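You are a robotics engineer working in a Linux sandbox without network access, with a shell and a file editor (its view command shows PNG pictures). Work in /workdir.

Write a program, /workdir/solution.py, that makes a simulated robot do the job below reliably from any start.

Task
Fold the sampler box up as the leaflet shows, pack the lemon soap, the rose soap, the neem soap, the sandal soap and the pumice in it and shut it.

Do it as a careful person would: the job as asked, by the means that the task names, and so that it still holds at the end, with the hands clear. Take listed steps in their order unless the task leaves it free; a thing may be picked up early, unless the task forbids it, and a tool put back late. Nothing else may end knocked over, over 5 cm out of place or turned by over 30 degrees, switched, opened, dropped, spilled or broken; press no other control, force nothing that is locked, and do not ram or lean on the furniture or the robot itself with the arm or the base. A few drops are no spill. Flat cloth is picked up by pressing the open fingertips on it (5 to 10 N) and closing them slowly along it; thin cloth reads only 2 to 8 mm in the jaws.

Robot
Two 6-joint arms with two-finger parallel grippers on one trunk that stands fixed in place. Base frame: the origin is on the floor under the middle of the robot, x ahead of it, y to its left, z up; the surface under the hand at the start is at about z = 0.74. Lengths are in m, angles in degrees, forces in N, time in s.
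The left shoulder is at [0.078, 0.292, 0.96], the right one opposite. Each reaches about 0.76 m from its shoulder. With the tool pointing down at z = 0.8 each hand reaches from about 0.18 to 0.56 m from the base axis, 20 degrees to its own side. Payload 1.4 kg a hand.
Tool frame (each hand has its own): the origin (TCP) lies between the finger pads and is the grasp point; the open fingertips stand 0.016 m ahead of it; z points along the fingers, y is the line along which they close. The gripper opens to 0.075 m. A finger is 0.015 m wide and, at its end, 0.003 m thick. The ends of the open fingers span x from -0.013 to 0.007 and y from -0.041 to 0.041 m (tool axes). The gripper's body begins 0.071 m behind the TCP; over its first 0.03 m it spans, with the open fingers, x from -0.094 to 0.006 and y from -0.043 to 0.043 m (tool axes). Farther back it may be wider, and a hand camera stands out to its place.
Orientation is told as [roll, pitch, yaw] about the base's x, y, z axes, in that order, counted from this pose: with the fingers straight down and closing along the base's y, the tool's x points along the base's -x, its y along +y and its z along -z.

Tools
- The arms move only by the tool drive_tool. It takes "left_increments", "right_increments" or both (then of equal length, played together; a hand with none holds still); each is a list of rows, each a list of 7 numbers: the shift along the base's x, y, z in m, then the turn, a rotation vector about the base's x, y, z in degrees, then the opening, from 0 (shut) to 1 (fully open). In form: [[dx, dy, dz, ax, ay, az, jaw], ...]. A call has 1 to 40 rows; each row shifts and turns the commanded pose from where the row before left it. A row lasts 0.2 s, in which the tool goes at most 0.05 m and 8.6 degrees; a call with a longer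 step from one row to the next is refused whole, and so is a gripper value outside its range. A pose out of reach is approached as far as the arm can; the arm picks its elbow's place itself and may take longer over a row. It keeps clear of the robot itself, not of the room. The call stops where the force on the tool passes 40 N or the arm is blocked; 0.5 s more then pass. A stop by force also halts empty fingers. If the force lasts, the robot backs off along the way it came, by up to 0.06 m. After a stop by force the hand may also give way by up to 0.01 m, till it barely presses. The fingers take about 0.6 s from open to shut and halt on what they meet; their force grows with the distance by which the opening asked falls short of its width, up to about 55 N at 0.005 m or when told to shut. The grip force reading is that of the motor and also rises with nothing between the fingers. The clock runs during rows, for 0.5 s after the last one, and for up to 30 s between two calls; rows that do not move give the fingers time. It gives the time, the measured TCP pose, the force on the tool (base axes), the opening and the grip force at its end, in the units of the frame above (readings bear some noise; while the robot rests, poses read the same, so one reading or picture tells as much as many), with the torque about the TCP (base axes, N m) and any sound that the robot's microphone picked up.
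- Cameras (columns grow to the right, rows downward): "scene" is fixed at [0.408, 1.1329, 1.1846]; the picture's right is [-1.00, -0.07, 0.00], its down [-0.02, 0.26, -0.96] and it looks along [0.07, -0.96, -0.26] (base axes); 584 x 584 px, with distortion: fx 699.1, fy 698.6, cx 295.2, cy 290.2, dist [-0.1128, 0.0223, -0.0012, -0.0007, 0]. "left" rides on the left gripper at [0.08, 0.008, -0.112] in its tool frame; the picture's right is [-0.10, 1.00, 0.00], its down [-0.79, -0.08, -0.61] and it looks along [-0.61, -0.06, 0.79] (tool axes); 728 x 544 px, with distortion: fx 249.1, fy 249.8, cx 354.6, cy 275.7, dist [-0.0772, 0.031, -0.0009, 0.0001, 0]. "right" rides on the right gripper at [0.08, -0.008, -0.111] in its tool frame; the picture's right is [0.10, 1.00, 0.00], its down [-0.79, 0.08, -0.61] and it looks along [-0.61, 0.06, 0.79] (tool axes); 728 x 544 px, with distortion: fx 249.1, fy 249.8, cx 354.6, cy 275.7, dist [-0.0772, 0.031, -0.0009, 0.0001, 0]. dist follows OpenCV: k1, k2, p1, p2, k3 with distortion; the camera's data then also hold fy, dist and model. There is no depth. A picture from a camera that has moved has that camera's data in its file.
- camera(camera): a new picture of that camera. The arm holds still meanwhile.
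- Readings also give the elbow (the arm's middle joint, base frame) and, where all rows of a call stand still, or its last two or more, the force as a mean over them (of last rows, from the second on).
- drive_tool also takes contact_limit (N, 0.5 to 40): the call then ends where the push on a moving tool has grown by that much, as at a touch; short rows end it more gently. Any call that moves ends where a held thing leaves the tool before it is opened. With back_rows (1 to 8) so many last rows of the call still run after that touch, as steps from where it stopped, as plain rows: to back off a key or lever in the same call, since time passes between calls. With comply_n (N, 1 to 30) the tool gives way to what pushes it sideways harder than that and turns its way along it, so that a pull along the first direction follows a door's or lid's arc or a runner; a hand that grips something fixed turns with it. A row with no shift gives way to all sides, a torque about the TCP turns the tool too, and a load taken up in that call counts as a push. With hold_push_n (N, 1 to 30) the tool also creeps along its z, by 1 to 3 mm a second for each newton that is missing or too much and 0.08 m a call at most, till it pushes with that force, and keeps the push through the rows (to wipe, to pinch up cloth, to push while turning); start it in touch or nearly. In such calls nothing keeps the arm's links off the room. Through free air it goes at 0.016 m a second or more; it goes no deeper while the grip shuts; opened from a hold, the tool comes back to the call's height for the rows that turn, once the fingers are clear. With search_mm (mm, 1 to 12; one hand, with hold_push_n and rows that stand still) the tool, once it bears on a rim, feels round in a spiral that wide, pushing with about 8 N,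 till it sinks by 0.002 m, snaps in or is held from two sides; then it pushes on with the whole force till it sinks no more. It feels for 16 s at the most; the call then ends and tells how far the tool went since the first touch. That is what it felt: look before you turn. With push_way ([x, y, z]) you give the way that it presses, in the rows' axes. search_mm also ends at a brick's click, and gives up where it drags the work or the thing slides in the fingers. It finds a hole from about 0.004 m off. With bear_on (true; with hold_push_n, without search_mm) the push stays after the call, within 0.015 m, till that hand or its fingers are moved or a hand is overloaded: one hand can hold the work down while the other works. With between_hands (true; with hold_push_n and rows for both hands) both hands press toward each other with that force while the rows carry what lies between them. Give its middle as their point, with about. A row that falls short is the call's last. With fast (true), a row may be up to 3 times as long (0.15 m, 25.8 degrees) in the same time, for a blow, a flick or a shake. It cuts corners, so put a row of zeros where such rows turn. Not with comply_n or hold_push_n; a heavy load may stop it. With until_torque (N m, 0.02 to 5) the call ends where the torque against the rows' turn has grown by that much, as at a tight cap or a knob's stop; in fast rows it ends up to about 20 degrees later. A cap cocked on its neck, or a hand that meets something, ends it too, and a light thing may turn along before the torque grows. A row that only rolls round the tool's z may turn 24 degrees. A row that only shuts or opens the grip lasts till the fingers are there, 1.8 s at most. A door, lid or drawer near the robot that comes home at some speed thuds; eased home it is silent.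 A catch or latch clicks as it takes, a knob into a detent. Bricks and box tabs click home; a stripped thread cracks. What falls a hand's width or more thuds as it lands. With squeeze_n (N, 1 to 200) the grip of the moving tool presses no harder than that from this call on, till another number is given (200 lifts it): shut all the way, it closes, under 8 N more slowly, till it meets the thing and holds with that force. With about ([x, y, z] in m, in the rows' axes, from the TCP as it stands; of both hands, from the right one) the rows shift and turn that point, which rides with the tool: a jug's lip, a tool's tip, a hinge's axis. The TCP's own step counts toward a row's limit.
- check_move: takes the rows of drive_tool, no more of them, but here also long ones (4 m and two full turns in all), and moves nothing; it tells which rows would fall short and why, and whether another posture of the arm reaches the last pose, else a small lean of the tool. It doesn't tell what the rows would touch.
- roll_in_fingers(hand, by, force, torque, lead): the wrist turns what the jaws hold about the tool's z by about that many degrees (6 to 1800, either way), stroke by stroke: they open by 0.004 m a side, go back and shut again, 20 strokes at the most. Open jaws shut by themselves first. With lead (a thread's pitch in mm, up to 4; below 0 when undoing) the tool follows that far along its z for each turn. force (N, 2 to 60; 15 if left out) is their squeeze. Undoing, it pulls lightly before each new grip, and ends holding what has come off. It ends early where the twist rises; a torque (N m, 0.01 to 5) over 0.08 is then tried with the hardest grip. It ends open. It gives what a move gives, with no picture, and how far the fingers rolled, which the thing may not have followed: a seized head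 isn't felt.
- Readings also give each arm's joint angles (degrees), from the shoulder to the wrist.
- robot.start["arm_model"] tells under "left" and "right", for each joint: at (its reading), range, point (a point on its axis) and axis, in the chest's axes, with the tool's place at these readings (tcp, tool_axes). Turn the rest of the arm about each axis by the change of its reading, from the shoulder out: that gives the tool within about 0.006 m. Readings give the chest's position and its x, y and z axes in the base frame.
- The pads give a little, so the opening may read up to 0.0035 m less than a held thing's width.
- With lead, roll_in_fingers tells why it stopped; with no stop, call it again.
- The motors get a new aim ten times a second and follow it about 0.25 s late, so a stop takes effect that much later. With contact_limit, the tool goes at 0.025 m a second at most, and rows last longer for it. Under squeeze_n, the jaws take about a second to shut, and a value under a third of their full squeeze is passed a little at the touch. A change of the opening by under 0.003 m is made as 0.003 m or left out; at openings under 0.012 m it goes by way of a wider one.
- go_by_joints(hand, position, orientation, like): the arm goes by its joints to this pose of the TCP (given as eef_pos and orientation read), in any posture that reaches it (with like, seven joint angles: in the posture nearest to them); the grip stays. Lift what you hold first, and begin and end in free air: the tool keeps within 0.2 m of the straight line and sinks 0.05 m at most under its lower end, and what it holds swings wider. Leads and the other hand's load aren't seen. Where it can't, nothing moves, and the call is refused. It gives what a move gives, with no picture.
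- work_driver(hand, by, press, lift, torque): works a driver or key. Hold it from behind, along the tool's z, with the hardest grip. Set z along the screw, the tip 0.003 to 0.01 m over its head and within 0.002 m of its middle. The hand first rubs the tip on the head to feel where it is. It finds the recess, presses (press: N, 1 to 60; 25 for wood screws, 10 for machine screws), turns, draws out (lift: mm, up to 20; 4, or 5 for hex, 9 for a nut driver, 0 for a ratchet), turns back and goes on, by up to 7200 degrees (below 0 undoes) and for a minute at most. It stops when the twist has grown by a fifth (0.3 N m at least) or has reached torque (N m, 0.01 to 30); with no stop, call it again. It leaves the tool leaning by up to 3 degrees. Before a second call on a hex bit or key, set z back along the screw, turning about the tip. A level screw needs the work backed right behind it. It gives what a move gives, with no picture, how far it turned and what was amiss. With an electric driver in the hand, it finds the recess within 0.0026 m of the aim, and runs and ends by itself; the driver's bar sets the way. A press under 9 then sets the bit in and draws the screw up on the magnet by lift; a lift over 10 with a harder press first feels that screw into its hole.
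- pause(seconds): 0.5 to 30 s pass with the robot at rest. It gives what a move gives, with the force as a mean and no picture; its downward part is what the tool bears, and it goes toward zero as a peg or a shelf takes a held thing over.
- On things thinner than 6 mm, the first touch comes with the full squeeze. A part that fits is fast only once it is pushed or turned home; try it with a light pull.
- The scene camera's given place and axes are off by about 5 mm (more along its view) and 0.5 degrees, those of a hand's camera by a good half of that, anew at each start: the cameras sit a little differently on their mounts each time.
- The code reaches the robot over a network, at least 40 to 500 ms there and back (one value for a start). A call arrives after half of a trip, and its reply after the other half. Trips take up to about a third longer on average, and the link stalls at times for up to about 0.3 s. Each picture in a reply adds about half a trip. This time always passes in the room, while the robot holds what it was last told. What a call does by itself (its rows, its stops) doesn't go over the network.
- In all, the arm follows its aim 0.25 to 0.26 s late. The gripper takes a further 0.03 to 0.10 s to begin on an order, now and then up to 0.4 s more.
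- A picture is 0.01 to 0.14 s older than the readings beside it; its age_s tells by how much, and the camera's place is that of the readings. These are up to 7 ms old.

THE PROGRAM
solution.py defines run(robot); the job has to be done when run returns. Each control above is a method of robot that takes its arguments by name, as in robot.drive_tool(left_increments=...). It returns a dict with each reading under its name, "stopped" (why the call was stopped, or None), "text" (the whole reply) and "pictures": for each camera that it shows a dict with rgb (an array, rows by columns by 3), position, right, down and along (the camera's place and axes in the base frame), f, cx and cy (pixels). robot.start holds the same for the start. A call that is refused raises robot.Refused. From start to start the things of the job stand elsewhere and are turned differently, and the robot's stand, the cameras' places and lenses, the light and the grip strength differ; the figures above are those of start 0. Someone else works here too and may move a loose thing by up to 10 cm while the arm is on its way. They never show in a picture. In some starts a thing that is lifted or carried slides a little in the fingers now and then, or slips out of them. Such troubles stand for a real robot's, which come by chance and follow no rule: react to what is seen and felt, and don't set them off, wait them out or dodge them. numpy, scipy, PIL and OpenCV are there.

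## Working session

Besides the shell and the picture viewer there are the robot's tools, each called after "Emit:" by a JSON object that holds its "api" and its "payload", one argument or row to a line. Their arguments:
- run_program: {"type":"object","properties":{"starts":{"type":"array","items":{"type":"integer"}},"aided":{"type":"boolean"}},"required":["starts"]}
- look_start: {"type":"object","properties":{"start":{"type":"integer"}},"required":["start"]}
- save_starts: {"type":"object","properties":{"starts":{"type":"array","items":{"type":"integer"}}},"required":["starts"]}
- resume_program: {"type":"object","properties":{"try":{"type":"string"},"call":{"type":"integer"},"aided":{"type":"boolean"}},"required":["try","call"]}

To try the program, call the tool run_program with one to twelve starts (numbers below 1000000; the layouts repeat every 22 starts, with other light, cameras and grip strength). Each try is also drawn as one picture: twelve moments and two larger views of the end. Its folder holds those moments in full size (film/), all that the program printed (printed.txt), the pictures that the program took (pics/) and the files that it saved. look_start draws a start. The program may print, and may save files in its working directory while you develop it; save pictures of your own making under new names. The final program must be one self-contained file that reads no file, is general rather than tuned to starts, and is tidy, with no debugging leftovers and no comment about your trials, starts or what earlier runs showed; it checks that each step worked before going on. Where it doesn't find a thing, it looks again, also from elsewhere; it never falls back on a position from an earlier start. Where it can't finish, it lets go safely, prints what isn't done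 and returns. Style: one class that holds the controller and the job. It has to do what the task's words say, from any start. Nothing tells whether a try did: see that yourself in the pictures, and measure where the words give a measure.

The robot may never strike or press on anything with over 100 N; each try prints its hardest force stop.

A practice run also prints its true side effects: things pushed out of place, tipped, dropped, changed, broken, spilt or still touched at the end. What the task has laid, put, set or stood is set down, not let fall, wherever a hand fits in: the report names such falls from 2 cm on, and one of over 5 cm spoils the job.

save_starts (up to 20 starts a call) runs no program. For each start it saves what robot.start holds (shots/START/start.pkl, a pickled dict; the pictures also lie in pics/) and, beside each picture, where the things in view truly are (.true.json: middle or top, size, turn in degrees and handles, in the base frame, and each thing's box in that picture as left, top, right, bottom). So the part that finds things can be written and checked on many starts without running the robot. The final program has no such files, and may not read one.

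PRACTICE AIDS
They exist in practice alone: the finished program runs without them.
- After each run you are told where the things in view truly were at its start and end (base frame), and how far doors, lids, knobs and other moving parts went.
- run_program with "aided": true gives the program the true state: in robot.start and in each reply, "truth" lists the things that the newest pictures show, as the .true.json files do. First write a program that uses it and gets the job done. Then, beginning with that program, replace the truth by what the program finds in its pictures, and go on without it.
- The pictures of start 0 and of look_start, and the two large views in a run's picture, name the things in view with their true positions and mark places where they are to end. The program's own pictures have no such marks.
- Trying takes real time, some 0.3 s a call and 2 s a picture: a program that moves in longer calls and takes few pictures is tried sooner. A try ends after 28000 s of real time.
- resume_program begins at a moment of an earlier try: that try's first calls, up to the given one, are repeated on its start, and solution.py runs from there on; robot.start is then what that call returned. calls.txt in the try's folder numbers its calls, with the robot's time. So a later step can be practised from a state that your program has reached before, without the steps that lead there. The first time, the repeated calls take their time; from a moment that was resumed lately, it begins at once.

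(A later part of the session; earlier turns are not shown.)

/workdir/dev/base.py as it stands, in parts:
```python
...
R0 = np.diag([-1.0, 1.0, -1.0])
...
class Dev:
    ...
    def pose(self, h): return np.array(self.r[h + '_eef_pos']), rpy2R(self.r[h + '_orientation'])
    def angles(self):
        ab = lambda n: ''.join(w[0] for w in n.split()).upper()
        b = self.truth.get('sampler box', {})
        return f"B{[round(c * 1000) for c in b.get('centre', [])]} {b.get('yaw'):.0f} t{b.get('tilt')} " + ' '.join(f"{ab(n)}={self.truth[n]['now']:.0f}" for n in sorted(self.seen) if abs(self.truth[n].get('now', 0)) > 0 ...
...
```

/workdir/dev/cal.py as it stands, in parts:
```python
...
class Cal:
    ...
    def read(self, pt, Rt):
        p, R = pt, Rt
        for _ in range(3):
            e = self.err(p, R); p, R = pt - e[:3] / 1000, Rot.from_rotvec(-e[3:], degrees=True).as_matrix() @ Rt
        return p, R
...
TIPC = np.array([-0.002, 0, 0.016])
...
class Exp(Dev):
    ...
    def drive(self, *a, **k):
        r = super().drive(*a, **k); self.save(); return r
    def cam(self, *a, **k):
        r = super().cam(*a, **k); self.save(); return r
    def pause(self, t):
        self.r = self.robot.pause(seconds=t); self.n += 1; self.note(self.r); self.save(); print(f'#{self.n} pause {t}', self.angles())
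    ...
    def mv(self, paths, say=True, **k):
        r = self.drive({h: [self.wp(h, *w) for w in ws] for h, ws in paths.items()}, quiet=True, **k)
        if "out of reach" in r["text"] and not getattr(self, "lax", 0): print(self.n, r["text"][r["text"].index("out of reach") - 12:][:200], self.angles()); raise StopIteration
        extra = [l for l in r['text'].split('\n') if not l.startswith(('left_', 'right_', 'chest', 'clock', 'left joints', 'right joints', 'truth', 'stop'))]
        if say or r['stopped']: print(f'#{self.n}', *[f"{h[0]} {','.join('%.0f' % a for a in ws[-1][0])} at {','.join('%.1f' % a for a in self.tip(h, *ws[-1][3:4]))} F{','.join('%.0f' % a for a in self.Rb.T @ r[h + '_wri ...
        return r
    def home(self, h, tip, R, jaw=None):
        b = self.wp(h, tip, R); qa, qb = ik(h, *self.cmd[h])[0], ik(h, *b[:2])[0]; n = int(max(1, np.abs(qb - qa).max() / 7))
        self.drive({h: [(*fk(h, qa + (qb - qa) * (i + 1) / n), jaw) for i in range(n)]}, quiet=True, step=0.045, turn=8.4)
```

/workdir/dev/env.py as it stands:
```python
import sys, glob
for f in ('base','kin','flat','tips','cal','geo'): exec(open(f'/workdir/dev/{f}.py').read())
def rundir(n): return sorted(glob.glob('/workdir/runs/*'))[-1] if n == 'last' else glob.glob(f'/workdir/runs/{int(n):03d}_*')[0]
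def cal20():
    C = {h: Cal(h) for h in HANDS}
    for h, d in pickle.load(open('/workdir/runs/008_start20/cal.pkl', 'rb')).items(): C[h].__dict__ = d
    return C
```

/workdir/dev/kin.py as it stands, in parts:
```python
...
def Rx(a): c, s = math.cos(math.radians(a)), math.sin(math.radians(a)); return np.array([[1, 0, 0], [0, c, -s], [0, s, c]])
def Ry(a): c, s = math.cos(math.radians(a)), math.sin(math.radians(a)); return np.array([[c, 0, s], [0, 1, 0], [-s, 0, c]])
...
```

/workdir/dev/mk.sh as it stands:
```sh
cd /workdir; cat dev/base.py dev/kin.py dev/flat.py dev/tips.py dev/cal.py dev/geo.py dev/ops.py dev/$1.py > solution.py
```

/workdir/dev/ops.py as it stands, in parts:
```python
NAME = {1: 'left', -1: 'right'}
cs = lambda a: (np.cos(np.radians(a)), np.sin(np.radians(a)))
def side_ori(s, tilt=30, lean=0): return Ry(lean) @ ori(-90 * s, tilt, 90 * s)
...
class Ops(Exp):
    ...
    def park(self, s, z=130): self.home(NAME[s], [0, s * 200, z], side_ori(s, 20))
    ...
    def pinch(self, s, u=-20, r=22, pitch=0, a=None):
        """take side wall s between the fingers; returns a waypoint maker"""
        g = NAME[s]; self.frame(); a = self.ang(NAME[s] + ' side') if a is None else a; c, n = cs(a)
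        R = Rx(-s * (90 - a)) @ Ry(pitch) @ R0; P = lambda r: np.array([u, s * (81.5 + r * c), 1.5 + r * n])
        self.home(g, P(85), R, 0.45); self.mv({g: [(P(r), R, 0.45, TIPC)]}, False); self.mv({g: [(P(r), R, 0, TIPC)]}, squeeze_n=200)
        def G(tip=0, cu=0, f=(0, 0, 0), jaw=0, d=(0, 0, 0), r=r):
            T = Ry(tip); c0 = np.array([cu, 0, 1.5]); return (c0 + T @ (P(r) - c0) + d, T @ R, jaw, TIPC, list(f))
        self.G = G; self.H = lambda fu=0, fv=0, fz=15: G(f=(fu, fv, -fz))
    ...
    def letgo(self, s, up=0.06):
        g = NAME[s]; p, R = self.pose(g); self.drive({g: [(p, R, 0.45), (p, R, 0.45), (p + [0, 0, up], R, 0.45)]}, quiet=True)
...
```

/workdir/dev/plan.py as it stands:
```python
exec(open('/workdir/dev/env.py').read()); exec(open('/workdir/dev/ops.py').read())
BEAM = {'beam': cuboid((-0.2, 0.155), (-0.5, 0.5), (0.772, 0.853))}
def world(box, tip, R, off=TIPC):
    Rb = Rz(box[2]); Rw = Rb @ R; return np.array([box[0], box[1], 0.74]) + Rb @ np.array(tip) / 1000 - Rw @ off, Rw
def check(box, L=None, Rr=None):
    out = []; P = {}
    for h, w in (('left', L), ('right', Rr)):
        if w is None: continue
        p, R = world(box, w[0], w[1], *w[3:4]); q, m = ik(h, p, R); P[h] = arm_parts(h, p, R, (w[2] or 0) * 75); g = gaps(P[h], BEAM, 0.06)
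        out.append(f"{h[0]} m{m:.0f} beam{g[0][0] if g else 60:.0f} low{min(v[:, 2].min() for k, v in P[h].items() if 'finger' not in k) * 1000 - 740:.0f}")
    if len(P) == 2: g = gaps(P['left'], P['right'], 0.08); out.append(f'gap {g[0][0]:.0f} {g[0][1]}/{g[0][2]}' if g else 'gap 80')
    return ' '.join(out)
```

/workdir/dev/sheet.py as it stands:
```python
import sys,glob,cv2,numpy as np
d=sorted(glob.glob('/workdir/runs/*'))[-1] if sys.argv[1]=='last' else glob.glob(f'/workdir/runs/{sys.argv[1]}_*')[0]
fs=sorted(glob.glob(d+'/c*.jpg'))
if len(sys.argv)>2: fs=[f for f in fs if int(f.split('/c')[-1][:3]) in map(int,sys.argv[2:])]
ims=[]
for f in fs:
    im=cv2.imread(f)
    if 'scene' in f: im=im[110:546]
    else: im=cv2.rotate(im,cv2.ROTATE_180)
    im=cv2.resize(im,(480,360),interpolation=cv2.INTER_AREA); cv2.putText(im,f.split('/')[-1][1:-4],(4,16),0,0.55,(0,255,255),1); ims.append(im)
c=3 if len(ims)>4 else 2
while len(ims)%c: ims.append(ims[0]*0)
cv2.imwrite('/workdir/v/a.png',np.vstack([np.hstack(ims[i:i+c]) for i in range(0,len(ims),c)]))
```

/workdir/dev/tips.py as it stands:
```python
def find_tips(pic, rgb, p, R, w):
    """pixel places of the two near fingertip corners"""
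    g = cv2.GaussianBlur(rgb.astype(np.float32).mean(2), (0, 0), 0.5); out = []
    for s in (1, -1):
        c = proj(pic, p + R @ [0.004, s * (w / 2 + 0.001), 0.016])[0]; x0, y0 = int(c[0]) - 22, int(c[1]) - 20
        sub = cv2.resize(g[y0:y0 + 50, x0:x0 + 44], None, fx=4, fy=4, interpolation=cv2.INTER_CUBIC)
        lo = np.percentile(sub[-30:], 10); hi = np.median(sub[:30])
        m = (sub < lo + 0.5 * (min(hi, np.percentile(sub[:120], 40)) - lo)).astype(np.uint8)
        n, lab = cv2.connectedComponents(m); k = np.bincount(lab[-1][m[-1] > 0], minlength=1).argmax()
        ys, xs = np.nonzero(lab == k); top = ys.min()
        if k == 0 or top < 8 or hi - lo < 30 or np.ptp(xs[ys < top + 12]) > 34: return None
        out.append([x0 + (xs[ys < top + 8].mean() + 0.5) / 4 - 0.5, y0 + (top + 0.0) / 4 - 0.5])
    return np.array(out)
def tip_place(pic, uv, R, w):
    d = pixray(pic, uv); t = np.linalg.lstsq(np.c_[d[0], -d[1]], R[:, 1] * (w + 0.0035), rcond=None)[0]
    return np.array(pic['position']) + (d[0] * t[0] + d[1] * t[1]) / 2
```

```bash
cd /workdir
cat > /tmp/p3.py <<'E'
exec(open('/workdir/dev/plan.py').read())
def inplane(s,lam,al): return Ry(90-lam)@side_ori(s,al)
for y in (0,-0.11):
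  for x0 in (0.33,0.36):
    box=(x0,y,0); print(box)
    for s in (1,-1):
      for tr,lam,al in ((45,62,60),(45,62,72),(55,70,60),(55,70,72),(60,60,60)):
        T=Ry(-tr); c0=np.array([-64.5,0,1.5])
        hold=(c0+T@(np.array([10,-s*81.5,22])-c0),T@Ry(15)@R0,0)
        fork=(c0+T@(np.array([164,s*58,1.5])-c0),inplane(s,lam,al),0.85)
        out=(fork[0]+[0,s*75,0],)+fork[1:]
        a=(fork,hold) if s==1 else (hold,fork); b=(out,hold) if s==1 else (hold,out)
        print('  ',s,tr,lam,al,check(box,*a),'|',check(box,*b))
E
python3 /tmp/p3.py
```

```text
(0.33, 0, 0)
   1 45 62 60 l m24 beam60 low128 r m42 beam7 low120 gap 80 | l m4 beam60 low128 r m42 beam7 low120 gap 80
   1 45 62 72 l m14 beam60 low100 r m42 beam7 low120 gap 80 | l m7 beam60 low100 r m42 beam7 low120 gap 80
   1 55 70 60 l m26 beam60 low154 r m34 beam0 low99 gap 80 | l m15 beam60 low154 r m34 beam0 low99 gap 80
   1 55 70 72 l m16 beam60 low124 r m34 beam0 low99 gap 80 | l m16 beam60 low124 r m34 beam0 low99 gap 80
   1 60 60 60 l m24 beam60 low164 r m30 beam0 low87 gap 80 | l m3 beam60 low164 r m30 beam0 low87 gap 80
   -1 45 62 60 l m42 beam7 low120 r m24 beam60 low128 gap 80 | l m42 beam7 low120 r m4 beam60 low128 gap 80
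   -1 45 62 72 l m42 beam7 low120 r m14 beam60 low100 gap 80 | l m42 beam7 low120 r m7 beam60 low100 gap 80
   -1 55 70 60 l m34 beam0 low99 r m26 beam60 low154 gap 80 | l m34 beam0 low99 r m15 beam60 low154 gap 80
   -1 55 70 72 l m34 beam0 low99 r m16 beam60 low124 gap 80 | l m34 beam0 low99 r m16 beam60 low124 gap 80
   -1 60 60 60 l m30 beam0 low87 r m24 beam60 low164 gap 80 | l m30 beam0 low87 r m3 beam60 low164 gap 80
(0.36, 0, 0)
   1 45 62 60 l m16 beam60 low128 r m46 beam29 low120 gap 80 | l m-4 beam60 low128 r m46 beam29 low120 gap 80
   1 45 62 72 l m14 beam60 low100 r m46 beam29 low120 gap 80 | l m1 beam60 low100 r m46 beam29 low120 gap 80
   1 55 70 60 l m26 beam60 low154 r m37 beam0 low99 gap 80 | l m10 beam60 low154 r m37 beam0 low99 gap 80
   1 55 70 72 l m16 beam60 low124 r m37 beam0 low99 gap 80 | l m13 beam60 low124 r m37 beam0 low99 gap 80
   1 60 60 60 l m18 beam60 low164 r m33 beam0 low87 gap 80 | l m-2 beam60 low164 r m33 beam0 low87 gap 80
   -1 45 62 60 l m46 beam29 low120 r m16 beam60 low128 gap 80 | l m46 beam29 low120 r m-4 beam60 low128 gap 80
   -1 45 62 72 l m46 beam29 low120 r m14 beam60 low100 gap 80 | l m46 beam29 low120 r m1 beam60 low100 gap 80
   -1 55 70 60 l m37 beam0 low99 r m26 beam60 low154 gap 80 | l m37 beam0 low99 r m10 beam60 low154 gap 80
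   -1 55 70 72 l m37 beam0 low99 r m16 beam60 low124 gap 80 | l m37 beam0 low99 r m13 beam60 low124 gap 80
   -1 60 60 60 l m33 beam0 low87 r m18 beam60 low164 gap 80 | l m33 beam0 low87 r m-2 beam60 low164 gap 80
(0.33, -0.11, 0)
   1 45 62 60 l m26 beam60 low128 r m24 beam7 low120 gap 80 | l m24 beam60 low128 r m24 beam7 low120 gap 80
   1 45 62 72 l m21 beam60 low100 r m24 beam7 low120 gap 80 | l m15 beam60 low100 r m24 beam7 low120 gap 80
   1 55 70 60 l m31 beam60 low154 r m14 beam0 low99 gap 80 | l m27 beam60 low154 r m14 beam0 low99 gap 80
   1 55 70 72 l m25 beam60 low124 r m14 beam0 low99 gap 80 | l m18 beam60 low124 r m14 beam0 low99 gap 80
   1 60 60 60 l m27 beam60 low164 r m9 beam0 low87 gap 80 | l m24 beam60 low164 r m9 beam0 low87 gap 80
   -1 45 62 60 l m60 beam7 low120 r m-4 beam60 low128 gap 80 | l m60 beam7 low120 r m-20 beam60 low128 gap 80
   -1 45 62 72 l m60 beam7 low120 r m-6 beam60 low100 gap 80 | l m60 beam7 low120 r m-26 beam60 low100 gap 80
   -1 55 70 60 l m52 beam0 low99 r m5 beam60 low154 gap 80 | l m52 beam0 low99 r m-12 beam60 low154 gap 80
   -1 55 70 72 l m52 beam0 low99 r m2 beam60 low124 gap 80 | l m52 beam0 low99 r m-20 beam60 low124 gap 80
   -1 60 60 60 l m47 beam0 low87 r m-6 beam60 low164 gap 80 | l m47 beam0 low87 r m-20 beam60 low164 gap 80
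(0.36, -0.11, 0)
   1 45 62 60 l m26 beam60 low128 r m30 beam29 low120 gap 80 | l m24 beam60 low128 r m30 beam29 low120 gap 80
   1 45 62 72 l m20 beam60 low100 r m30 beam29 low120 gap 80 | l m15 beam60 low100 r m30 beam29 low120 gap 80
   1 55 70 60 l m30 beam60 low154 r m19 beam0 low99 gap 80 | l m27 beam60 low154 r m19 beam0 low99 gap 80
   1 55 70 72 l m23 beam60 low124 r m19 beam0 low99 gap 80 | l m18 beam60 low124 r m19 beam0 low99 gap 80
   1 60 60 60 l m26 beam60 low164 r m13 beam0 low87 gap 80 | l m24 beam60 low164 r m13 beam0 low87 gap 80
   -1 45 62 60 l m60 beam29 low120 r m-12 beam60 low128 gap 80 | l m60 beam29 low120 r m-29 beam60 low128 gap 80
   -1 45 62 72 l m60 beam29 low120 r m-12 beam60 low100 gap 80 | l m60 beam29 low120 r m-34 beam60 low100 gap 80
   -1 55 70 60 l m54 beam0 low99 r m1 beam60 low154 gap 80 | l m54 beam0 low99 r m-16 beam60 low154 gap 80
   -1 55 70 72 l m54 beam0 low99 r m-2 beam60 low124 gap 80 | l m54 beam0 low99 r m-24 beam60 low124 gap 80
   -1 60 60 60 l m48 beam0 low87 r m-11 beam60 low164 gap 80 | l m48 beam0 low87 r m-25 beam60 low164 gap 80
```

```bash
cd /workdir && cat >> dev/ops.py <<'E'
    def raise_lid(self, s, x0=0.36, tr=45, lam=65, al=60, s0=45, v=56):
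        """hand s takes the lid, the other one holds the tray"""
        h, g = NAME[s], NAME[-s]; self.pinch(-s, u=10, r=20, pitch=15, a=90); G = self.G; d = np.array([(x0 - self.pb[0]) * 1000, 0, 0])
        self.mv({g: [G(d=d)]}, step=0.012); self.mv({g: [G(-a, -66, (0, 0, -1), d=d) for a in np.linspace(0, tr, 5)[1:]]})
        def F(t, b, lam, w, out=0, f=0):
            c0 = np.array([-66, 0, 1.5]); p = c0 + Ry(-t) @ [130.5, 0, 0] + (49.2 + s0) * np.array([cs(b)[0], 0, cs(b)[1]]) + d
            return (p + [0, s * (v + out), 0], Ry(90 - lam) @ side_ori(s, al), w / 75, TIPC, [-f * cs(b)[1], 0, f * cs(b)[0]])
        sh = np.array([cs(lam)[1], 0, -cs(lam)[0]]) * 14
        a, b = F(tr, tr, lam, 70, 80), F(tr, tr, lam, 70); a, b = (a[0] + sh,) + a[1:], (b[0] + sh,) + b[1:]
        self.home(h, a[0] + [0, 0, 20], a[1], a[2]); self.mv({h: [a]}); self.cam(h); self.mv({h: [b]}); self.cam(h)
        self.mv({h: [F(tr, tr + 8, lam - 4, 30), F(tr, tr + 12, tr + 12, 0)]}, squeeze_n=200); self.cam('scene')
        ts = np.linspace(0, 1, 6)[1:]
        self.mv({g: [G(-tr * (1 - t), -66, (0, 0, -6 * t * t), d=d) for t in ts], h: [F(tr * (1 - t), tr + 12 + (78 - tr) * t, tr + 12 + (78 - tr) * t, 0, f=1.2 * t) for t in ts]}); self.pause(3); self.cam('scene'); print(self.angles())
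        self.letgo(-s); self.cam('scene'); print(self.angles())
    def lid(self):
        t = self.truth['lid']; o, c, a = (np.array(t[k], float) for k in ('pivot', 'centre', 'axis')); x = (c - o) / np.linalg.norm(c - o); y = -a - (-a @ x) * x; y /= np.linalg.norm(y)
        self.pb, self.Rb = o, np.c_[x, y, np.cross(x, y)]; print('   lid', o, np.round(x, 2), np.round(y, 2), t['now'])
    def wing2(self, s, al=60, s0=58, hold=True):
        h = NAME[s]; R = Ry(90) @ side_ori(s, al)
        def W(v, n, w, f=(0, 0)): return ([s0, s * v, n], R, w / 75, np.array([-0.005, np.sign(R[2, 1]) * w / 2000, 0.016]), [0, s * f[0], f[1]])
        def A(g, w=0, r=27, f=2, over=0):
            c, n = cs(g); return W(77 + r * c + 1.5 * n, r * n - 1.5 * c - 2.5 * max(c, 0) + over * c, w, (-f * n, f * c))
        a = W(135, -25, 0); self.home(h, a[0], a[1], 0); self.mv({h: [a, W(102, -22, 0)]}); self.cam(h)
        self.mv({h: [A(0, over=4), A(15, over=9), A(30, over=10)]}, step=0.006); self.mv({h: [A(45, over=11), A(60, over=11)]}, step=0.006)
        self.mv({h: [A(75, 25, over=11), A(90, 45)]}, step=0.006); self.mv({h: [A(105, 45, f=3), A(120, 40, f=3), W(55, 22, 34, (-3, 0))]}, step=0.006); self.cam(h)
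        self.mv({h: [W(42, 20, 26, (-2, 0))]}, step=0.006); self.mv({h: [W(42, 14, 17), W(42, 5, 0)]}, step=0.004, squeeze_n=200); self.pause(3); print(self.r[h + '_gripper_width']); self.cam(h)
E
cat > dev/e24.py <<'E'
def run(robot):
    D = Ops(robot, (35, 107)); D.letgo(1); D.park(1); D.raise_lid(1); D.home('right', [30, -190, 130], side_ori(-1, 45, -15), 0); D.cam('right'); print(D.angles()); D.lid()
    D.wing2(-1); D.cam('scene')
E
sh dev/mk.sh e24
```

```text
(no output)
```

Emit:
{"api": "resume_program", "payload": {
  "try": "035_start20",
  "call": 107,
  "aided": true
}}

```text
start 20: the program ran to its end; ended at 310 s after 34 calls; force stops 0; side effects: sampler lid is still touched; sampler left dust is still touched; sampler flap is still touched; sampler right dust is still touched; picture: runs/038_start20/film.png
truly, at the start (base frame, m): sampler box middle [0.349, -0.086, 0.741], turned -91.0 degrees; lemon soap middle [0.315, 0.197, 0.749], turned 10.0 degrees; sampler box inside top [0.35, -0.086, 0.743], turned -91.0 degrees; rose soap middle [0.394, -0.285, 0.749], turned 177.0 degrees; neem soap middle [0.589, 0.128, 0.749], turned 51.0 degrees; sandal soap middle [0.283, -0.295, 0.749], turned -59.0 degrees; pumice middle [0.36, 0.101, 0.749], turned -167.0 degrees; sampler box right side middle [0.347, -0.192, 0.741], turned to -0.0 degrees (shut 90.0, open 0.0); sampler box left front ear middle [0.26, 0.022, 0.741], turned to -0.0 degrees (shut 90.0, open 0.0); sampler box left side middle [0.35, 0.021, 0.741], turned to -0.0 degrees (shut 90.0, open 0.0); sampler box right front ear middle [0.257, -0.19, 0.741], turned to -0.0 degrees (shut 90.0, open 0.0); sampler box right back ear middle [0.436, -0.193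, 0.741], turned to 0.0 degrees (shut 90.0, open 0.0); sampler box front wall middle [0.259, -0.084, 0.741], turned to -0.0 degrees (shut 90.0, open 0.0); sampler box back wall middle [0.438, -0.087, 0.741], turned to -0.0 degrees (shut 90.0, open 0.0); sampler box wall top middle [0.232, -0.084, 0.741], turned to -0.0 degrees (shut 90.0, open 0.0); sampler box inner wall middle [0.204, -0.083, 0.741], turned to 0.0 degrees (shut 90.0, open 0.0)
truly, at the end (base frame, m): sampler box middle [0.295, -0.07, 0.749], turned -93.0 degrees; lemon soap middle [0.315, 0.197, 0.749], turned 10.0 degrees; sampler box inside top [0.296, -0.07, 0.75], turned -93.0 degrees; rose soap middle [0.394, -0.285, 0.749], turned 177.0 degrees; neem soap middle [0.589, 0.128, 0.749], turned 51.0 degrees; sandal soap middle [0.283, -0.295, 0.749], turned -59.0 degrees; pumice middle [0.36, 0.101, 0.749], turned -167.0 degrees; sampler box left lid wing middle [0.41, 0.018, 0.844], turned to -0.5 degrees (shut 90.0, open 0.0); sampler box right lid wing middle [0.399, -0.171, 0.841], turned to 6.1 degrees (shut 90.0, open 0.0); sampler box lid middle [0.405, -0.077, 0.84], turned to 54.1 degrees (shut 90.0, open 0.0); sampler box left back ear middle [0.357, -0.019, 0.779], turned to 88.0 degrees (shut 90.0, open 0.0); sampler box lid flap middle [0.425, -0.079, 0.911], turned to -47.4 degrees (shut 90.0, open 0.0); sampler box back wall middle [0.38, -0.074, 0.767], turned to 26.6 degrees (shut 90.0, open 0.0); sampler box right back ear middle [0.352, -0.126, 0.777], turned to 87.7 degrees (shut 90.0, open 0.0); sampler box left side middle [0.296, 0.011, 0.775], turned to 90.5 degrees (shut 90.0, open 0.0); sampler box right side middle [0.289, -0.151, 0.772], turned to 91.6 degrees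 (shut 90.0, open 0.0)
truly, parts that move: sampler box right side turns from 90 (shut) to 0 (open) degrees: -0 at the start, -0 to 91.6 on the way, 91.6 at the end; sampler box left front ear turns from 90 (shut) to 0 (open) degrees: -0 at the start, -0 to 89.6 on the way, 89.6 at the end; sampler box left side turns from 90 (shut) to 0 (open) degrees: -0 at the start, -0 to 90.5 on the way, 90.5 at the end; sampler box right front ear turns from 90 (shut) to 0 (open) degrees: -0 at the start, -0 to -0 on the way, -0 at the end; sampler box right back ear turns from 90 (shut) to 0 (open) degrees: 0 at the start, 0 to 90.3 on the way, 87.7 at the end; sampler box front wall turns from 90 (shut) to 0 (open) degrees: -0 at the start, -0 to 89.5 on the way, 89.5 at the end; sampler box back wall turns from 90 (shut) to 0 (open) degrees: -0 at the start, -0.7 to 27.4 on the way, 26.6 at the end; sampler box wall top turns from 90 (shut) to 0 (open) degrees: -0 at the start, -0 to 80.5 on the way, 80.5 at the end
```

```bash
cd /workdir && cat $(ls -d runs/* | tail -1)/log.txt; python3 dev/sheet.py last
```

```text
#112 r 10,-82,22 at 8.4,-80.5,21.3 F-1,-0,-0   B[404, -83, 742] -91 t0 BW=2 FW=90 IW=99 LBE=88 LFE=90 LS=90 RBE=90 RS=90 WT=80
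#113 r -35,-82,22 at -34.8,-81.7,20.9 F2,1,2   B[362, -85, 742] -91 t0 FW=90 IW=99 LBE=88 LFE=90 LS=90 RBE=90 RS=90 WT=80
#114 r -71,-82,69 at -74.6,-81.4,66.3 F1,0,-1   B[334, -83, 787] -90 t44 BW=-1 FW=90 IW=99 LBE=88 LFE=90 RBE=90 RS=90 WT=80
#116 l 61,136,154 at 59.9,136.3,155.5 F2,1,-0   B[334, -83, 787] -90 t44 BW=-1 FW=90 IW=99 LBE=88 RBE=90 RS=90 WT=80
#118 l 61,56,154 at 59.6,55.7,154.0 F-2,1,1   B[334, -83, 787] -90 t44 BW=-1 FW=90 IW=99 LBE=88 RBE=90 RS=90 WT=80
#120 l 33,56,173 at 33.5,55.7,170.3 F-1,0,1   B[334, -83, 787] -90 t44 BW=7 FW=90 IW=99 LBE=88 L=6 RBE=90 RS=90 WT=80
#122 r -35,-82,22 at -37.6,-85.8,20.6 F-22,2,9 l 19,56,96 at 28.9,69.0,87.0 F19,1,-4  the right forearm leant on something, up to 15 N B[334, -89, 752] -74 t6 BW=23 FW=90 IW=99 LBE=88 L=54 LF=-81 RBE=88 RS=92 WT=80
#123 pause 3 B[334, -90, 752] -74 t6 BW=22 FW=90 IW=99 LBE=88 L=54 LF=-80 RBE=88 RS=92 WT=80
B[334, -90, 752] -74 t6 BW=22 FW=90 IW=99 LBE=88 L=54 LF=-80 RBE=88 RS=92 WT=80
B[356, -89, 752] -81 t8 BW=26 FW=90 IW=99 LBE=88 LLW=-2 L=57 LF=-51 RBE=88 RS=92 WT=80
B[320, -84, 751] -90 t8 BW=27 LBE=88 LLW=-2 LS=90 L=53 LF=-47 RBE=88 RLW=-4 WT=80
   lid [ 0.424 -0.083  0.789] [ 0.02 -0.02  1.  ] [0.   1.   0.02] 53.4
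#130 r 58,-102,-22 at 55.5,-101.1,-20.7 F-0,-0,-1   B[318, -83, 751] -90 t8 BW=27 LBE=88 LLW=-2 LS=90 L=54 LF=-47 RBE=88 RLW=-4 RS=92
#132 r 58,-101,19 at 55.9,-101.0,18.0 F0,-3,-4   B[303, -80, 751] -93 t8 BW=27 LBE=88 LLW=-1 LS=90 L=53 LF=-47 RBE=88 RLW=11 RS=92
#133 r 58,-92,27 at 56.1,-93.3,21.8 F-0,-4,-3   B[298, -77, 750] -94 t7 BW=27 LBE=88 LLW=-1 LS=90 L=53 LF=-47 RBE=88 RLW=14 RS=92
#134 r 58,-78,27 at 57.0,-80.2,20.2 F-0,-2,-1   B[293, -74, 749] -94 t7 BW=27 LBE=88 LS=90 L=53 LF=-47 RBE=88 RLW=12 RS=92
#135 r 58,-55,22 at 58.1,-55.9,11.6 F0,-6,-2   B[291, -71, 749] -94 t6 BW=27 LBE=88 LS=90 L=53 LF=-47 RBE=88 RLW=8 RS=92
#137 r 58,-42,20 at 52.7,-51.4,7.8 F0,-12,-5   B[289, -65, 748] -93 t4 BW=27 LBE=88 LS=90 L=54 LF=-47 RBE=88 RLW=6 RS=92
#138 r 58,-42,5 at 53.1,-48.6,0.4 F0,-5,-2   B[295, -70, 749] -93 t5 BW=27 LBE=88 LS=90 L=54 LF=-47 RBE=88 RLW=6 RS=92
#139 pause 3 B[295, -70, 749] -93 t5 BW=27 LBE=88 LS=90 L=54 LF=-47 RBE=88 RLW=6 RS=92
0.0
```

View /workdir/v/a.png

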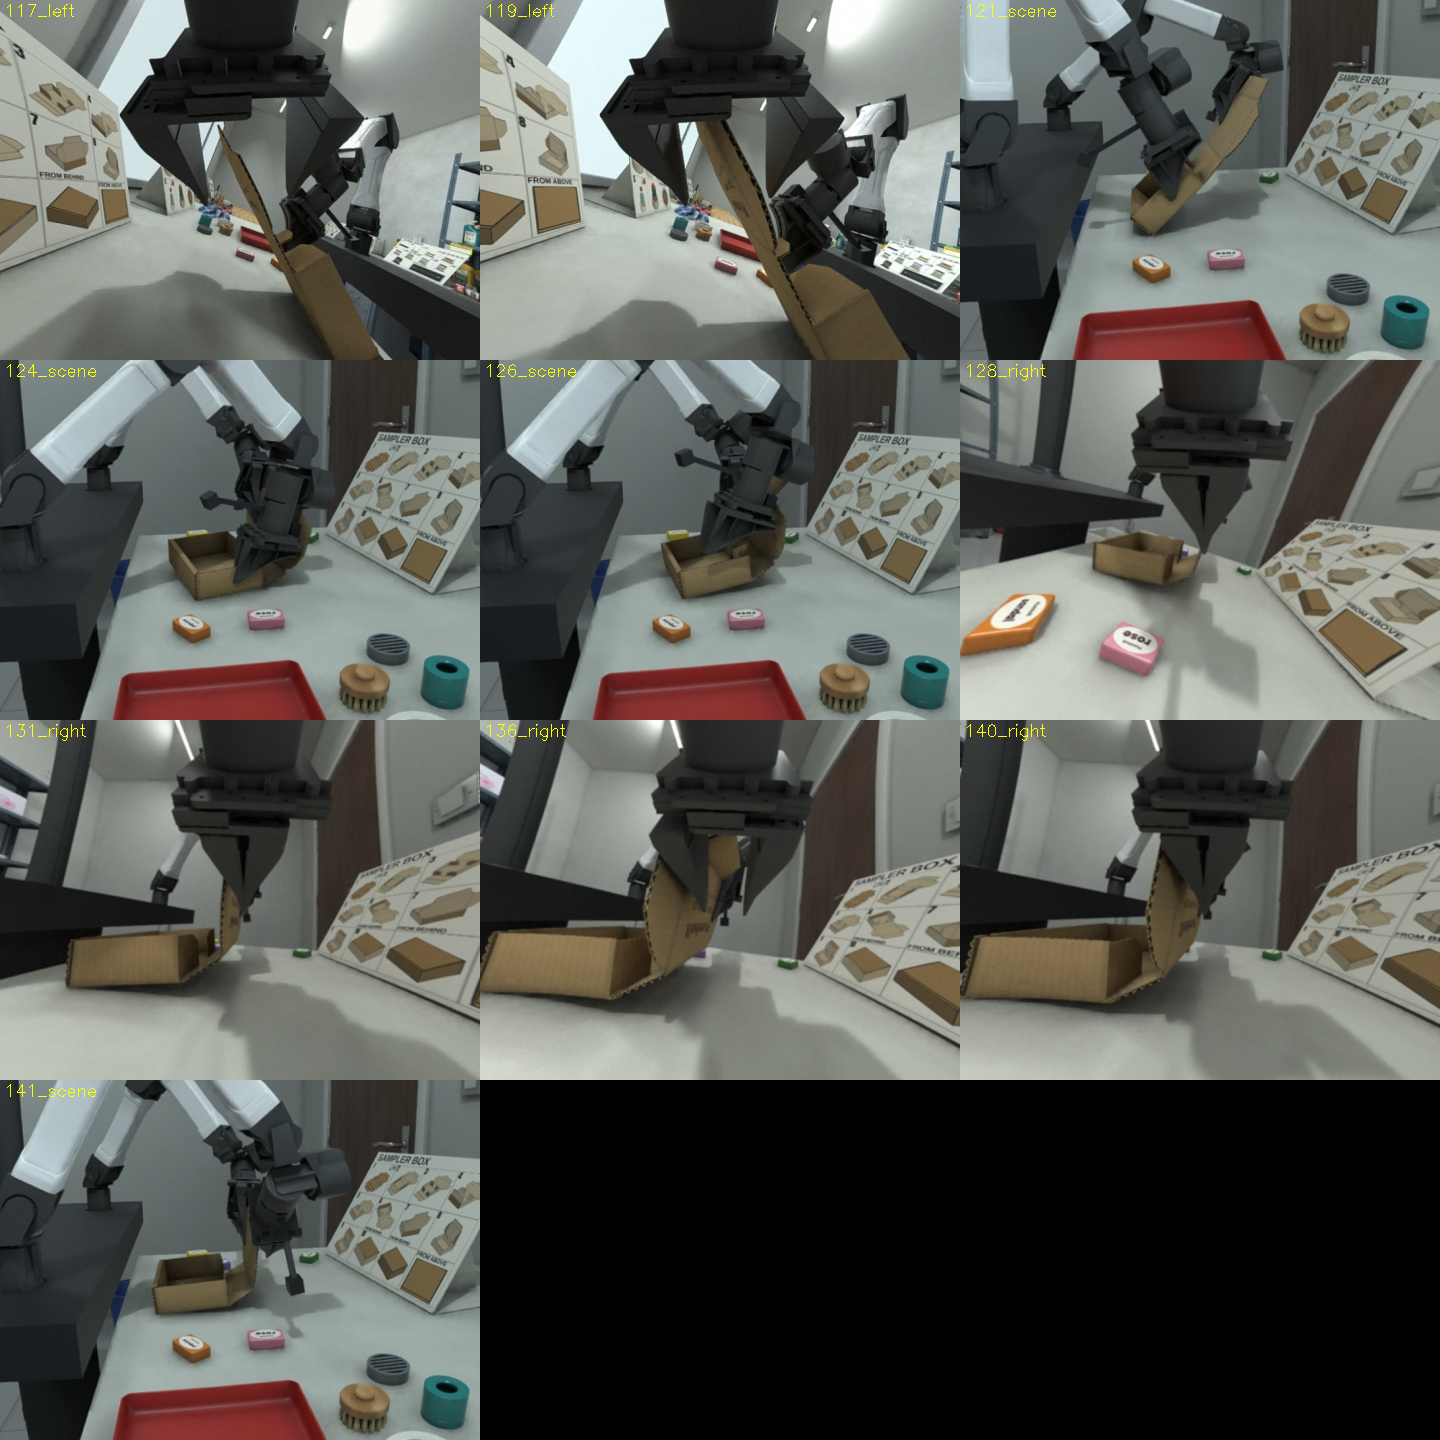

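```bash
cd /workdir
cat > /tmp/p4.py <<'E'
exec(open('/workdir/dev/plan.py').read())
def lidf(lam): return np.array([64.5+49.2*cs(lam)[0],0,1.5+49.2*cs(lam)[1]]),Ry(-lam)
def Lp(lam,p,R,w=0): o,L=lidf(lam); return (o+L@np.array(p,float),L@R,w/75)
inpl=lambda s,al: Ry(90)@side_ori(s,al)
def wing(s,g,al,lam): T=Rx(s*g); return Lp(lam,np.array([58,s*77,0])+T@[0,s*12,0],T@inpl(s,al))
def flap(s,g,al,lam,v=25): T=Ry(-g); return Lp(lam,np.array([119.2,0,0])+T@[10,s*v,0],T@inpl(s,al))
def both(box,s,a,b): return check(box,*((a,b) if s==1 else (b,a)))
for x0,y in ((0.36,0),(0.36,-0.11),(0.40,0),(0.40,-0.11)):
  box=(x0,y,0); print(box)
  for s in ((1,-1) if y else (1,)):
    for al in (45,60):
      print('  wing',s,al,' | '.join(both(box,s,wing(s,g,al,90),Lp(90,[45,-s*50,0],inpl(-s,60))) for g in (0,120)))
    for al,lam in ((25,90),(40,90),(40,75),(55,90)):
      print('  flap',s,al,lam,' | '.join(both(box,s,flap(s,g,al,lam),Lp(lam,[45,-s*50,0],inpl(-s,60))) for g in (0,90,110)))
E
python3 /tmp/p4.py | sed 's/ beam60//g; s/ low[0-9]*//g'
```

```text
(0.36, 0, 0)
  wing 1 45 l m45 r m32 gap 80 | l m45 r m32 gap 45 j5/body
  wing 1 60 l m30 r m32 gap 80 | l m29 r m32 gap 19 j5/body
  flap 1 25 90 l m28 r m32 gap 75 finger-1_1/base-1 | l m-10 beam22 r m32 gap 80 | l m-43 beam0 r m32 gap 78 finger-1_1/finger1_0
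  flap 1 40 90 l m43 r m32 gap 80 | l m-15 beam22 r m32 gap 80 | l m-43 beam1 r m32 gap 80
  flap 1 40 75 l m8 r m28 gap 80 | l m18 r m28 gap 80 | l m-17 beam36 r m28 gap 80
  flap 1 55 90 l m39 r m32 gap 80 | l m-16 beam27 r m32 gap 80 | l m-40 beam22 r m32 gap 80
(0.36, -0.11, 0)
  wing 1 45 l m51 r m28 gap 80 | l m28 r m28 gap 28 j5/body
  wing 1 60 l m37 r m28 gap 80 | l m28 r m28 gap 14 j5/body
  flap 1 25 90 l m7 r m28 gap 75 finger-1_1/base-1 | l m8 beam22 r m28 gap 80 | l m-24 beam6 r m28 gap 78 finger-1_1/finger1_0
  flap 1 40 90 l m39 r m28 gap 80 | l m2 beam23 r m28 gap 80 | l m-24 beam14 r m28 gap 80
  flap 1 40 75 l m-69 r m24 gap 80 | l m29 r m24 gap 80 | l m-2 beam47 r m24 gap 80
  flap 1 55 90 l m46 r m28 gap 80 | l m-1 beam35 r m28 gap 80 | l m-22 beam34 r m28 gap 80
  wing -1 45 l m40 r m28 gap 80 | l m40 r m49 gap 70 body/j5
  wing -1 60 l m40 r m17 gap 80 | l m40 r m34 gap 46 body/j5
  flap -1 25 90 l m40 r m27 gap 75 base-1/finger-1_1 | l m40 r m-29 beam22 gap 80 | l m40 r m-62 beam0 gap 78 finger-1_0/finger1_1
  flap -1 40 90 l m40 r m33 gap 80 | l m40 r m-32 beam22 gap 80 | l m40 r m-62 beam0 gap 80
  flap -1 40 75 l m32 r m2 gap 80 | l m32 r m12 gap 80 | l m32 r m-31 beam30 gap 80
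  flap -1 55 90 l m40 r m33 gap 80 | l m40 r m-27 beam25 gap 80 | l m40 r m-56 beam18 gap 80
(0.4, 0, 0)
  wing 1 45 l m45 r m31 gap 80 | l m46 r m31 gap 53 j5/body
  wing 1 60 l m30 r m31 gap 80 | l m30 r m31 gap 27 j5/body
  flap 1 25 90 l m20 r m31 gap 75 finger-1_1/base-1 | l m-5 beam30 r m31 gap 80 | l m-36 beam27 r m31 gap 78 finger-1_1/finger1_0
  flap 1 40 90 l m36 r m31 gap 80 | l m-9 beam38 r m31 gap 80 | l m-36 beam36 r m31 gap 80
  flap 1 40 75 l m-68 r m27 gap 80 | l m23 r m27 gap 80 | l m-11 r m27 gap 80
  flap 1 55 90 l m38 r m31 gap 80 | l m-9 beam57 r m31 gap 80 | l m-32 r m31 gap 80
(0.4, -0.11, 0)
  wing 1 45 l m50 r m28 gap 80 | l m27 r m28 gap 34 j5/body
  wing 1 60 l m36 r m28 gap 80 | l m28 r m28 gap 15 j5/body
  flap 1 25 90 l m-60 r m28 gap 75 finger-1_1/base-1 | l m11 beam39 r m28 gap 80 | l m-19 beam39 r m28 gap 78 finger-1_1/finger1_0
  flap 1 40 90 l m22 r m28 gap 80 | l m6 beam47 r m28 gap 80 | l m-19 beam48 r m28 gap 80
  flap 1 40 75 l m-155 r m15 gap 80 | l m33 r m15 gap 80 | l m3 r m15 gap 80
  flap 1 55 90 l m44 r m28 gap 80 | l m4 r m28 gap 80 | l m-16 r m28 gap 80
  wing -1 45 l m39 r m28 gap 80 | l m39 r m51 gap 72 finger-1_3/body
  wing -1 60 l m39 r m18 gap 80 | l m39 r m37 gap 54 body/j5
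  flap -1 25 90 l m39 r m21 gap 75 base-1/finger-1_1 | l m39 r m-20 beam24 gap 80 | l m39 r m-52 beam15 gap 78 finger-1_0/finger1_1
  flap -1 40 90 l m39 r m28 gap 80 | l m39 r m-21 beam32 gap 80 | l m39 r m-51 beam28 gap 80
  flap -1 40 75 l m31 r m-34 gap 80 | l m31 r m18 gap 80 | l m31 r m-22 gap 80
  flap -1 55 90 l m39 r m33 gap 80 | l m39 r m-17 beam57 gap 80 | l m39 r m-45 beam57 gap 80
```

```bash
cd /workdir && python3 - <<'E'
s=open('dev/ops.py').read()
i=s.index('    def raise_lid')
s=s[:i]+'''    def raise_lid(self, s, x0=0.36, tr=45, lam=65, al=65, s0=42, v=58):
        """hand s takes the lid, the other one holds the tray"""
        h, g = NAME[s], NAME[-s]; self.pinch(-s, u=-5, r=20, pitch=13, a=90); G = self.G; d = np.array([(x0 - self.pb[0]) * 1000, 0, 0])
        self.mv({g: [G(d=d)]}, step=0.012); self.mv({g: [G(-a, -66, (0, 0, -1), d=d) for a in np.linspace(0, tr, 5)[1:]]})
        def F(t, b, lam, w, out=0, f=0):
            c0 = np.array([-66, 0, 1.5]); p = c0 + Ry(-t) @ [130.5, 0, 0] + (49.2 + s0) * np.array([cs(b)[0], 0, cs(b)[1]]) + d
            return (p + [0, s * (v + out), 0], Ry(90 - lam) @ side_ori(s, al), w / 75, TIPC, [-f * cs(b)[1], 0, f * cs(b)[0]])
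        sh = np.array([cs(lam)[1], 0, -cs(lam)[0]]) * 14
        a, b = F(tr, tr, lam, 70, 80), F(tr, tr, lam, 70); a, b = (a[0] + sh,) + a[1:], (b[0] + sh,) + b[1:]
        self.home(h, a[0] + [0, 0, 20], a[1], a[2]); self.mv({h: [a, b]})
        self.mv({h: [F(tr, tr + 8, lam - 4, 30), F(tr, tr + 12, tr + 12, 0)]}, squeeze_n=200); self.cam('scene')
        ts = np.linspace(0, 1, 6)[1:]; Rg = G(-tr)[1]
        self.mv({g: [G(-tr, -66, (0, 0, -1), d=d)]}, squeeze_n=10)
        self.mv({g: [(lambda w: (w[0], Rg) + w[2:])(G(-tr * (1 - t), -66, (0, 0, -4 * t), d=d)) for t in ts], h: [F(tr * (1 - t), tr + 12 + (78 - tr) * t, tr + 12 + (78 - tr) * t, 0, f=1.2 * t) for t in ts]}); self.pause(3); self.cam('scene'); print(self.angles())
        p, R = self.pose(g); self.drive({g: [(p, R, 0.4), (p, R, 0.4), (p - 0.06 * R[:, 2], R, 0.4)]}, quiet=True, squeeze_n=200); self.cam('scene'); print(self.angles())
    def lid(self, cam='scene'):
        self.cam(cam); t = self.truth['lid']; o, c, a = (np.array(t[k], float) for k in ('pivot', 'centre', 'axis')); x = (c - o) / np.linalg.norm(c - o); y = -a - (-a @ x) * x; y /= np.linalg.norm(y)
        self.pb, self.Rb = o, np.c_[x, y, np.cross(x, y)]; print('   lid', 'lid' in self.seen, o, np.round(x, 2), np.round(y, 2), self.angles())
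    def wing_turn(self, s, al=50, s0=58, top=112):
        h = NAME[s]; R = Ry(90) @ side_ori(s, al)
        def W(g, w=0, out=0): T = Rx(s * g); return (np.array([s0, s * 77, 0]) + T @ [0, s * (12 + out), 0], T @ R, w / 75, TIPC)
        a = W(0, 40, 55); self.home(h, a[0], a[1], a[2]); self.mv({h: [W(0, 40)]}); self.mv({h: [W(0)]}, False)
        self.mv({h: [W(g) for g in np.linspace(0, top, 9)[1:]]}); self.pause(4)
        self.mv({h: [W(90), W(68)]}, False); self.mv({h: [W(68, 30), W(68, 30, 45), W(30, 30, 70)]})
    def wing_press(self, s, al=60, s0=58, g0=62):
        h = NAME[s]; R = Ry(90) @ side_ori(s, al)
        def W(v, n, w, f=(0, 0)): return ([s0, s * v, n], R, w / 75, np.array([-0.005, np.sign(R[2, 1]) * w / 2000, 0.016]), [0, s * f[0], f[1]])
        def A(g, w=0, r=28, f=2, over=0):
            c, n = cs(g); return W(77 + r * c + 1.5 * n, r * n - 1.5 * c + over * c, w, (-f * n, f * c))
        self.mv({h: [W(125, 22, 55), W(97, 22, 55)]}); self.cam(h)
        self.mv({h: [A(g0, 55, over=6), A(75, 55, over=8), A(90, 55)]}, step=0.006); self.mv({h: [A(105, 50, f=3), A(120, 45, f=3), W(55, 22, 38, (-3, 0))]}, step=0.006); self.cam(h)
        self.mv({h: [W(44, 20, 30, (-2, 0))]}, step=0.006); self.mv({h: [W(44, 14, 19), W(44, 4, 0)]}, step=0.004, squeeze_n=200); self.pause(3); print(self.r[h + '_gripper_width']); self.cam(h)
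'''
open('dev/ops.py','w').write(s)
E
cat > dev/e24.py <<'E'
def run(robot):
    D = Ops(robot, (35, 107)); D.letgo(1); D.park(1); D.raise_lid(1); D.home('right', [-20, -190, 130], side_ori(-1, 45, -15), 0); D.lid()
    D.wing_turn(-1); D.lid(); D.wing_press(-1); D.cam('scene')
E
sh dev/mk.sh e24
```

```text
(no output)
```

Emit:
{"api": "resume_program", "payload": {
  "try": "035_start20",
  "call": 107,
  "aided": true
}}

```text
start 20: the program ran to its end; ended at 323 s after 37 calls; force stops 0; side effects: sampler lid is still touched; sampler right dust is still touched; sampler left dust is still touched; picture: runs/039_start20/film.png
truly, at the start (base frame, m): sampler box middle [0.349, -0.086, 0.741], turned -91.0 degrees; lemon soap middle [0.315, 0.197, 0.749], turned 10.0 degrees; sampler box inside top [0.35, -0.086, 0.743], turned -91.0 degrees; rose soap middle [0.394, -0.285, 0.749], turned 177.0 degrees; neem soap middle [0.589, 0.128, 0.749], turned 51.0 degrees; sandal soap middle [0.283, -0.295, 0.749], turned -59.0 degrees; pumice middle [0.36, 0.101, 0.749], turned -167.0 degrees; sampler box right side middle [0.347, -0.192, 0.741], turned to -0.0 degrees (shut 90.0, open 0.0); sampler box left front ear middle [0.26, 0.022, 0.741], turned to -0.0 degrees (shut 90.0, open 0.0); sampler box left side middle [0.35, 0.021, 0.741], turned to -0.0 degrees (shut 90.0, open 0.0); sampler box right front ear middle [0.257, -0.19, 0.741], turned to -0.0 degrees (shut 90.0, open 0.0); sampler box right back ear middle [0.436, -0.193, 0.741], turned to 0.0 degrees (shut 90.0, open 0.0); sampler box front wall middle [0.259, -0.084, 0.741], turned to -0.0 degrees (shut 90.0, open 0.0); sampler box back wall middle [0.438, -0.087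, 0.741], turned to -0.0 degrees (shut 90.0, open 0.0); sampler box wall top middle [0.232, -0.084, 0.741], turned to -0.0 degrees (shut 90.0, open 0.0); sampler box inner wall middle [0.204, -0.083, 0.741], turned to 0.0 degrees (shut 90.0, open 0.0)
truly, at the end (base frame, m): sampler box middle [0.328, -0.081, 0.742], turned -91.0 degrees; lemon soap middle [0.315, 0.197, 0.749], turned 10.0 degrees; sampler box inside top [0.329, -0.082, 0.744], turned -91.0 degrees; rose soap middle [0.394, -0.285, 0.749], turned 177.0 degrees; neem soap middle [0.589, 0.128, 0.749], turned 51.0 degrees; sandal soap middle [0.283, -0.295, 0.749], turned -59.0 degrees; pumice middle [0.36, 0.101, 0.749], turned -167.0 degrees; sampler box right lid wing middle [0.415, -0.142, 0.847], turned to 172.0 degrees (shut 90.0, open 0.0); sampler box left lid wing middle [0.421, 0.013, 0.846], turned to 0.0 degrees (shut 90.0, open 0.0); sampler box lid middle [0.419, -0.083, 0.844], turned to 29.0 degrees (shut 90.0, open 0.0); sampler box left back ear middle [0.391, -0.029, 0.766], turned to 88.1 degrees (shut 90.0, open 0.0); sampler box right back ear middle [0.388, -0.136, 0.767], turned to 90.2 degrees (shut 90.0, open 0.0); sampler box lid flap middle [0.421, -0.082, 0.923], turned to -1.4 degrees (shut 90.0, open 0.0); sampler box back wall middle [0.405, -0.083, 0.763], turned to 59.4 degrees (shut 90.0, open 0.0); sampler box left side middle [0.329, 0.0, 0.766], turned to 90.5 degrees (shut 90.0, open 0.0); sampler box right side middle [0.326, -0.163, 0.767], turned to 90.2 degrees (shut 90.0, open 0.0)
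truly, parts that move: sampler box right side turns from 90 (shut) to 0 (open) degrees: -0 at the start, -0 to 90.4 on the way, 90.2 at the end; sampler box left front ear turns from 90 (shut) to 0 (open) degrees: -0 at the start, -0 to 89.6 on the way, 89.6 at the end; sampler box left side turns from 90 (shut) to 0 (open) degrees: -0 at the start, -0 to 90.5 on the way, 90.5 at the end; sampler box right front ear turns from 90 (shut) to 0 (open) degrees: -0 at the start, -0 to -0 on the way, -0 at the end; sampler box right back ear turns from 90 (shut) to 0 (open) degrees: 0 at the start, 0 to 90.3 on the way, 90.2 at the end; sampler box front wall turns from 90 (shut) to 0 (open) degrees: -0 at the start, -0 to 89.5 on the way, 89.5 at the end; sampler box back wall turns from 90 (shut) to 0 (open) degrees: -0 at the start, -0.7 to 62.4 on the way, 59.4 at the end; sampler box wall top turns from 90 (shut) to 0 (open) degrees: -0 at the start, -0 to 80.5 on the way, 80.5 at the end
```

```bash
cd /workdir && sed -i 's/ LBE=[0-9]*//; s/ RBE=[0-9]*//; s/ [LR]FE=[0-9]*//g; s/ [LR]S=9[01]//g; s/ FW=90//; s/ IW=99//; s/ WT=80//' $(ls -d runs/* | tail -1)/log.txt; cat $(ls -d runs/* | tail -1)/log.txt; python3 dev/sheet.py last
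```

```text
#112 r -5,-82,22 at -6.6,-80.2,20.9 F-2,-0,1   B[404, -83, 742] -91 t0 BW=2
#113 r -50,-82,22 at -50.4,-81.2,20.6 F3,0,1   B[360, -84, 742] -91 t0
#114 r -82,-82,59 at -84.6,-81.2,55.8 F1,1,-1   B[334, -83, 786] -90 t44 BW=-1
#116 l 58,58,152 at 58.9,58.0,152.9 F-1,1,0   B[334, -83, 786] -90 t44 BW=-1
#117 l 31,58,170 at 33.3,57.8,169.7 F3,-1,-0   B[334, -82, 786] -90 t44 BW=8 L=7
#119 r -82,-82,59 at -84.9,-81.0,56.1 F-0,1,-1   B[334, -82, 786] -90 t44 BW=8 L=7
#120 r -50,-82,22 at -61.0,-83.5,16.6 F-2,1,1 l 19,58,93 at 21.0,56.3,93.8 F2,1,0   B[338, -84, 743] -90 t1 BW=62 L=27
#121 pause 3 B[338, -84, 742] -90 t1 BW=62 L=27
B[338, -84, 742] -90 t1 BW=62 L=27
B[336, -84, 742] -90 t0 BW=62 L=27
   lid True [ 0.422 -0.084  0.786] [0.02 0.02 1.  ] [-0.    1.   -0.02] B[335, -84, 742] -90 t0 BW=62 L=26
#128 r 58,-89,0 at 57.0,-88.3,0.1 F-0,-1,-0   B[334, -84, 742] -90 t0 BW=62 L=27
#130 r 58,-73,11 at 56.7,-72.7,12.4 F0,-3,2   B[333, -82, 742] -91 t1 BW=61 L=28 LF=-4 RLW=111
#131 pause 4 B[333, -82, 742] -91 t1 BW=61 L=28 LF=-4 RLW=111
#133 r 58,-148,41 at 55.9,-148.1,41.2 F0,1,2   B[332, -82, 742] -91 t0 BW=60 L=29 LF=-1 RLW=63
   lid True [ 0.421 -0.083  0.785] [0.02 0.   1.  ] [ 0.01  1.   -0.  ] B[332, -82, 742] -91 t0 BW=60 L=29 LF=-1 RLW=63
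#135 r 58,-97,22 at 56.8,-95.9,22.8 F-0,0,-2   B[332, -83, 742] -91 t0 BW=60 L=29 LF=-1 RLW=63
#137 r 58,-78,28 at 56.7,-76.9,28.9 F0,-2,-1   B[331, -82, 742] -91 t0 BW=60 L=29 LF=-1 RLW=94
#138 r 58,-55,22 at 56.7,-53.6,26.5 F-1,-2,2   B[333, -82, 742] -90 t0 BW=60 L=29 LF=-1 RLW=131
#140 r 58,-44,20 at 56.9,-43.1,25.2 F-0,-2,-2   B[333, -82, 742] -90 t0 BW=59 L=30 RLW=138
#141 r 58,-44,4 at 56.3,-44.1,5.1 F1,-1,-1   B[328, -82, 742] -91 t0 BW=59 L=29 RLW=172
#142 pause 3 B[328, -81, 742] -91 t0 BW=59 L=29 RLW=172
0.0066
```

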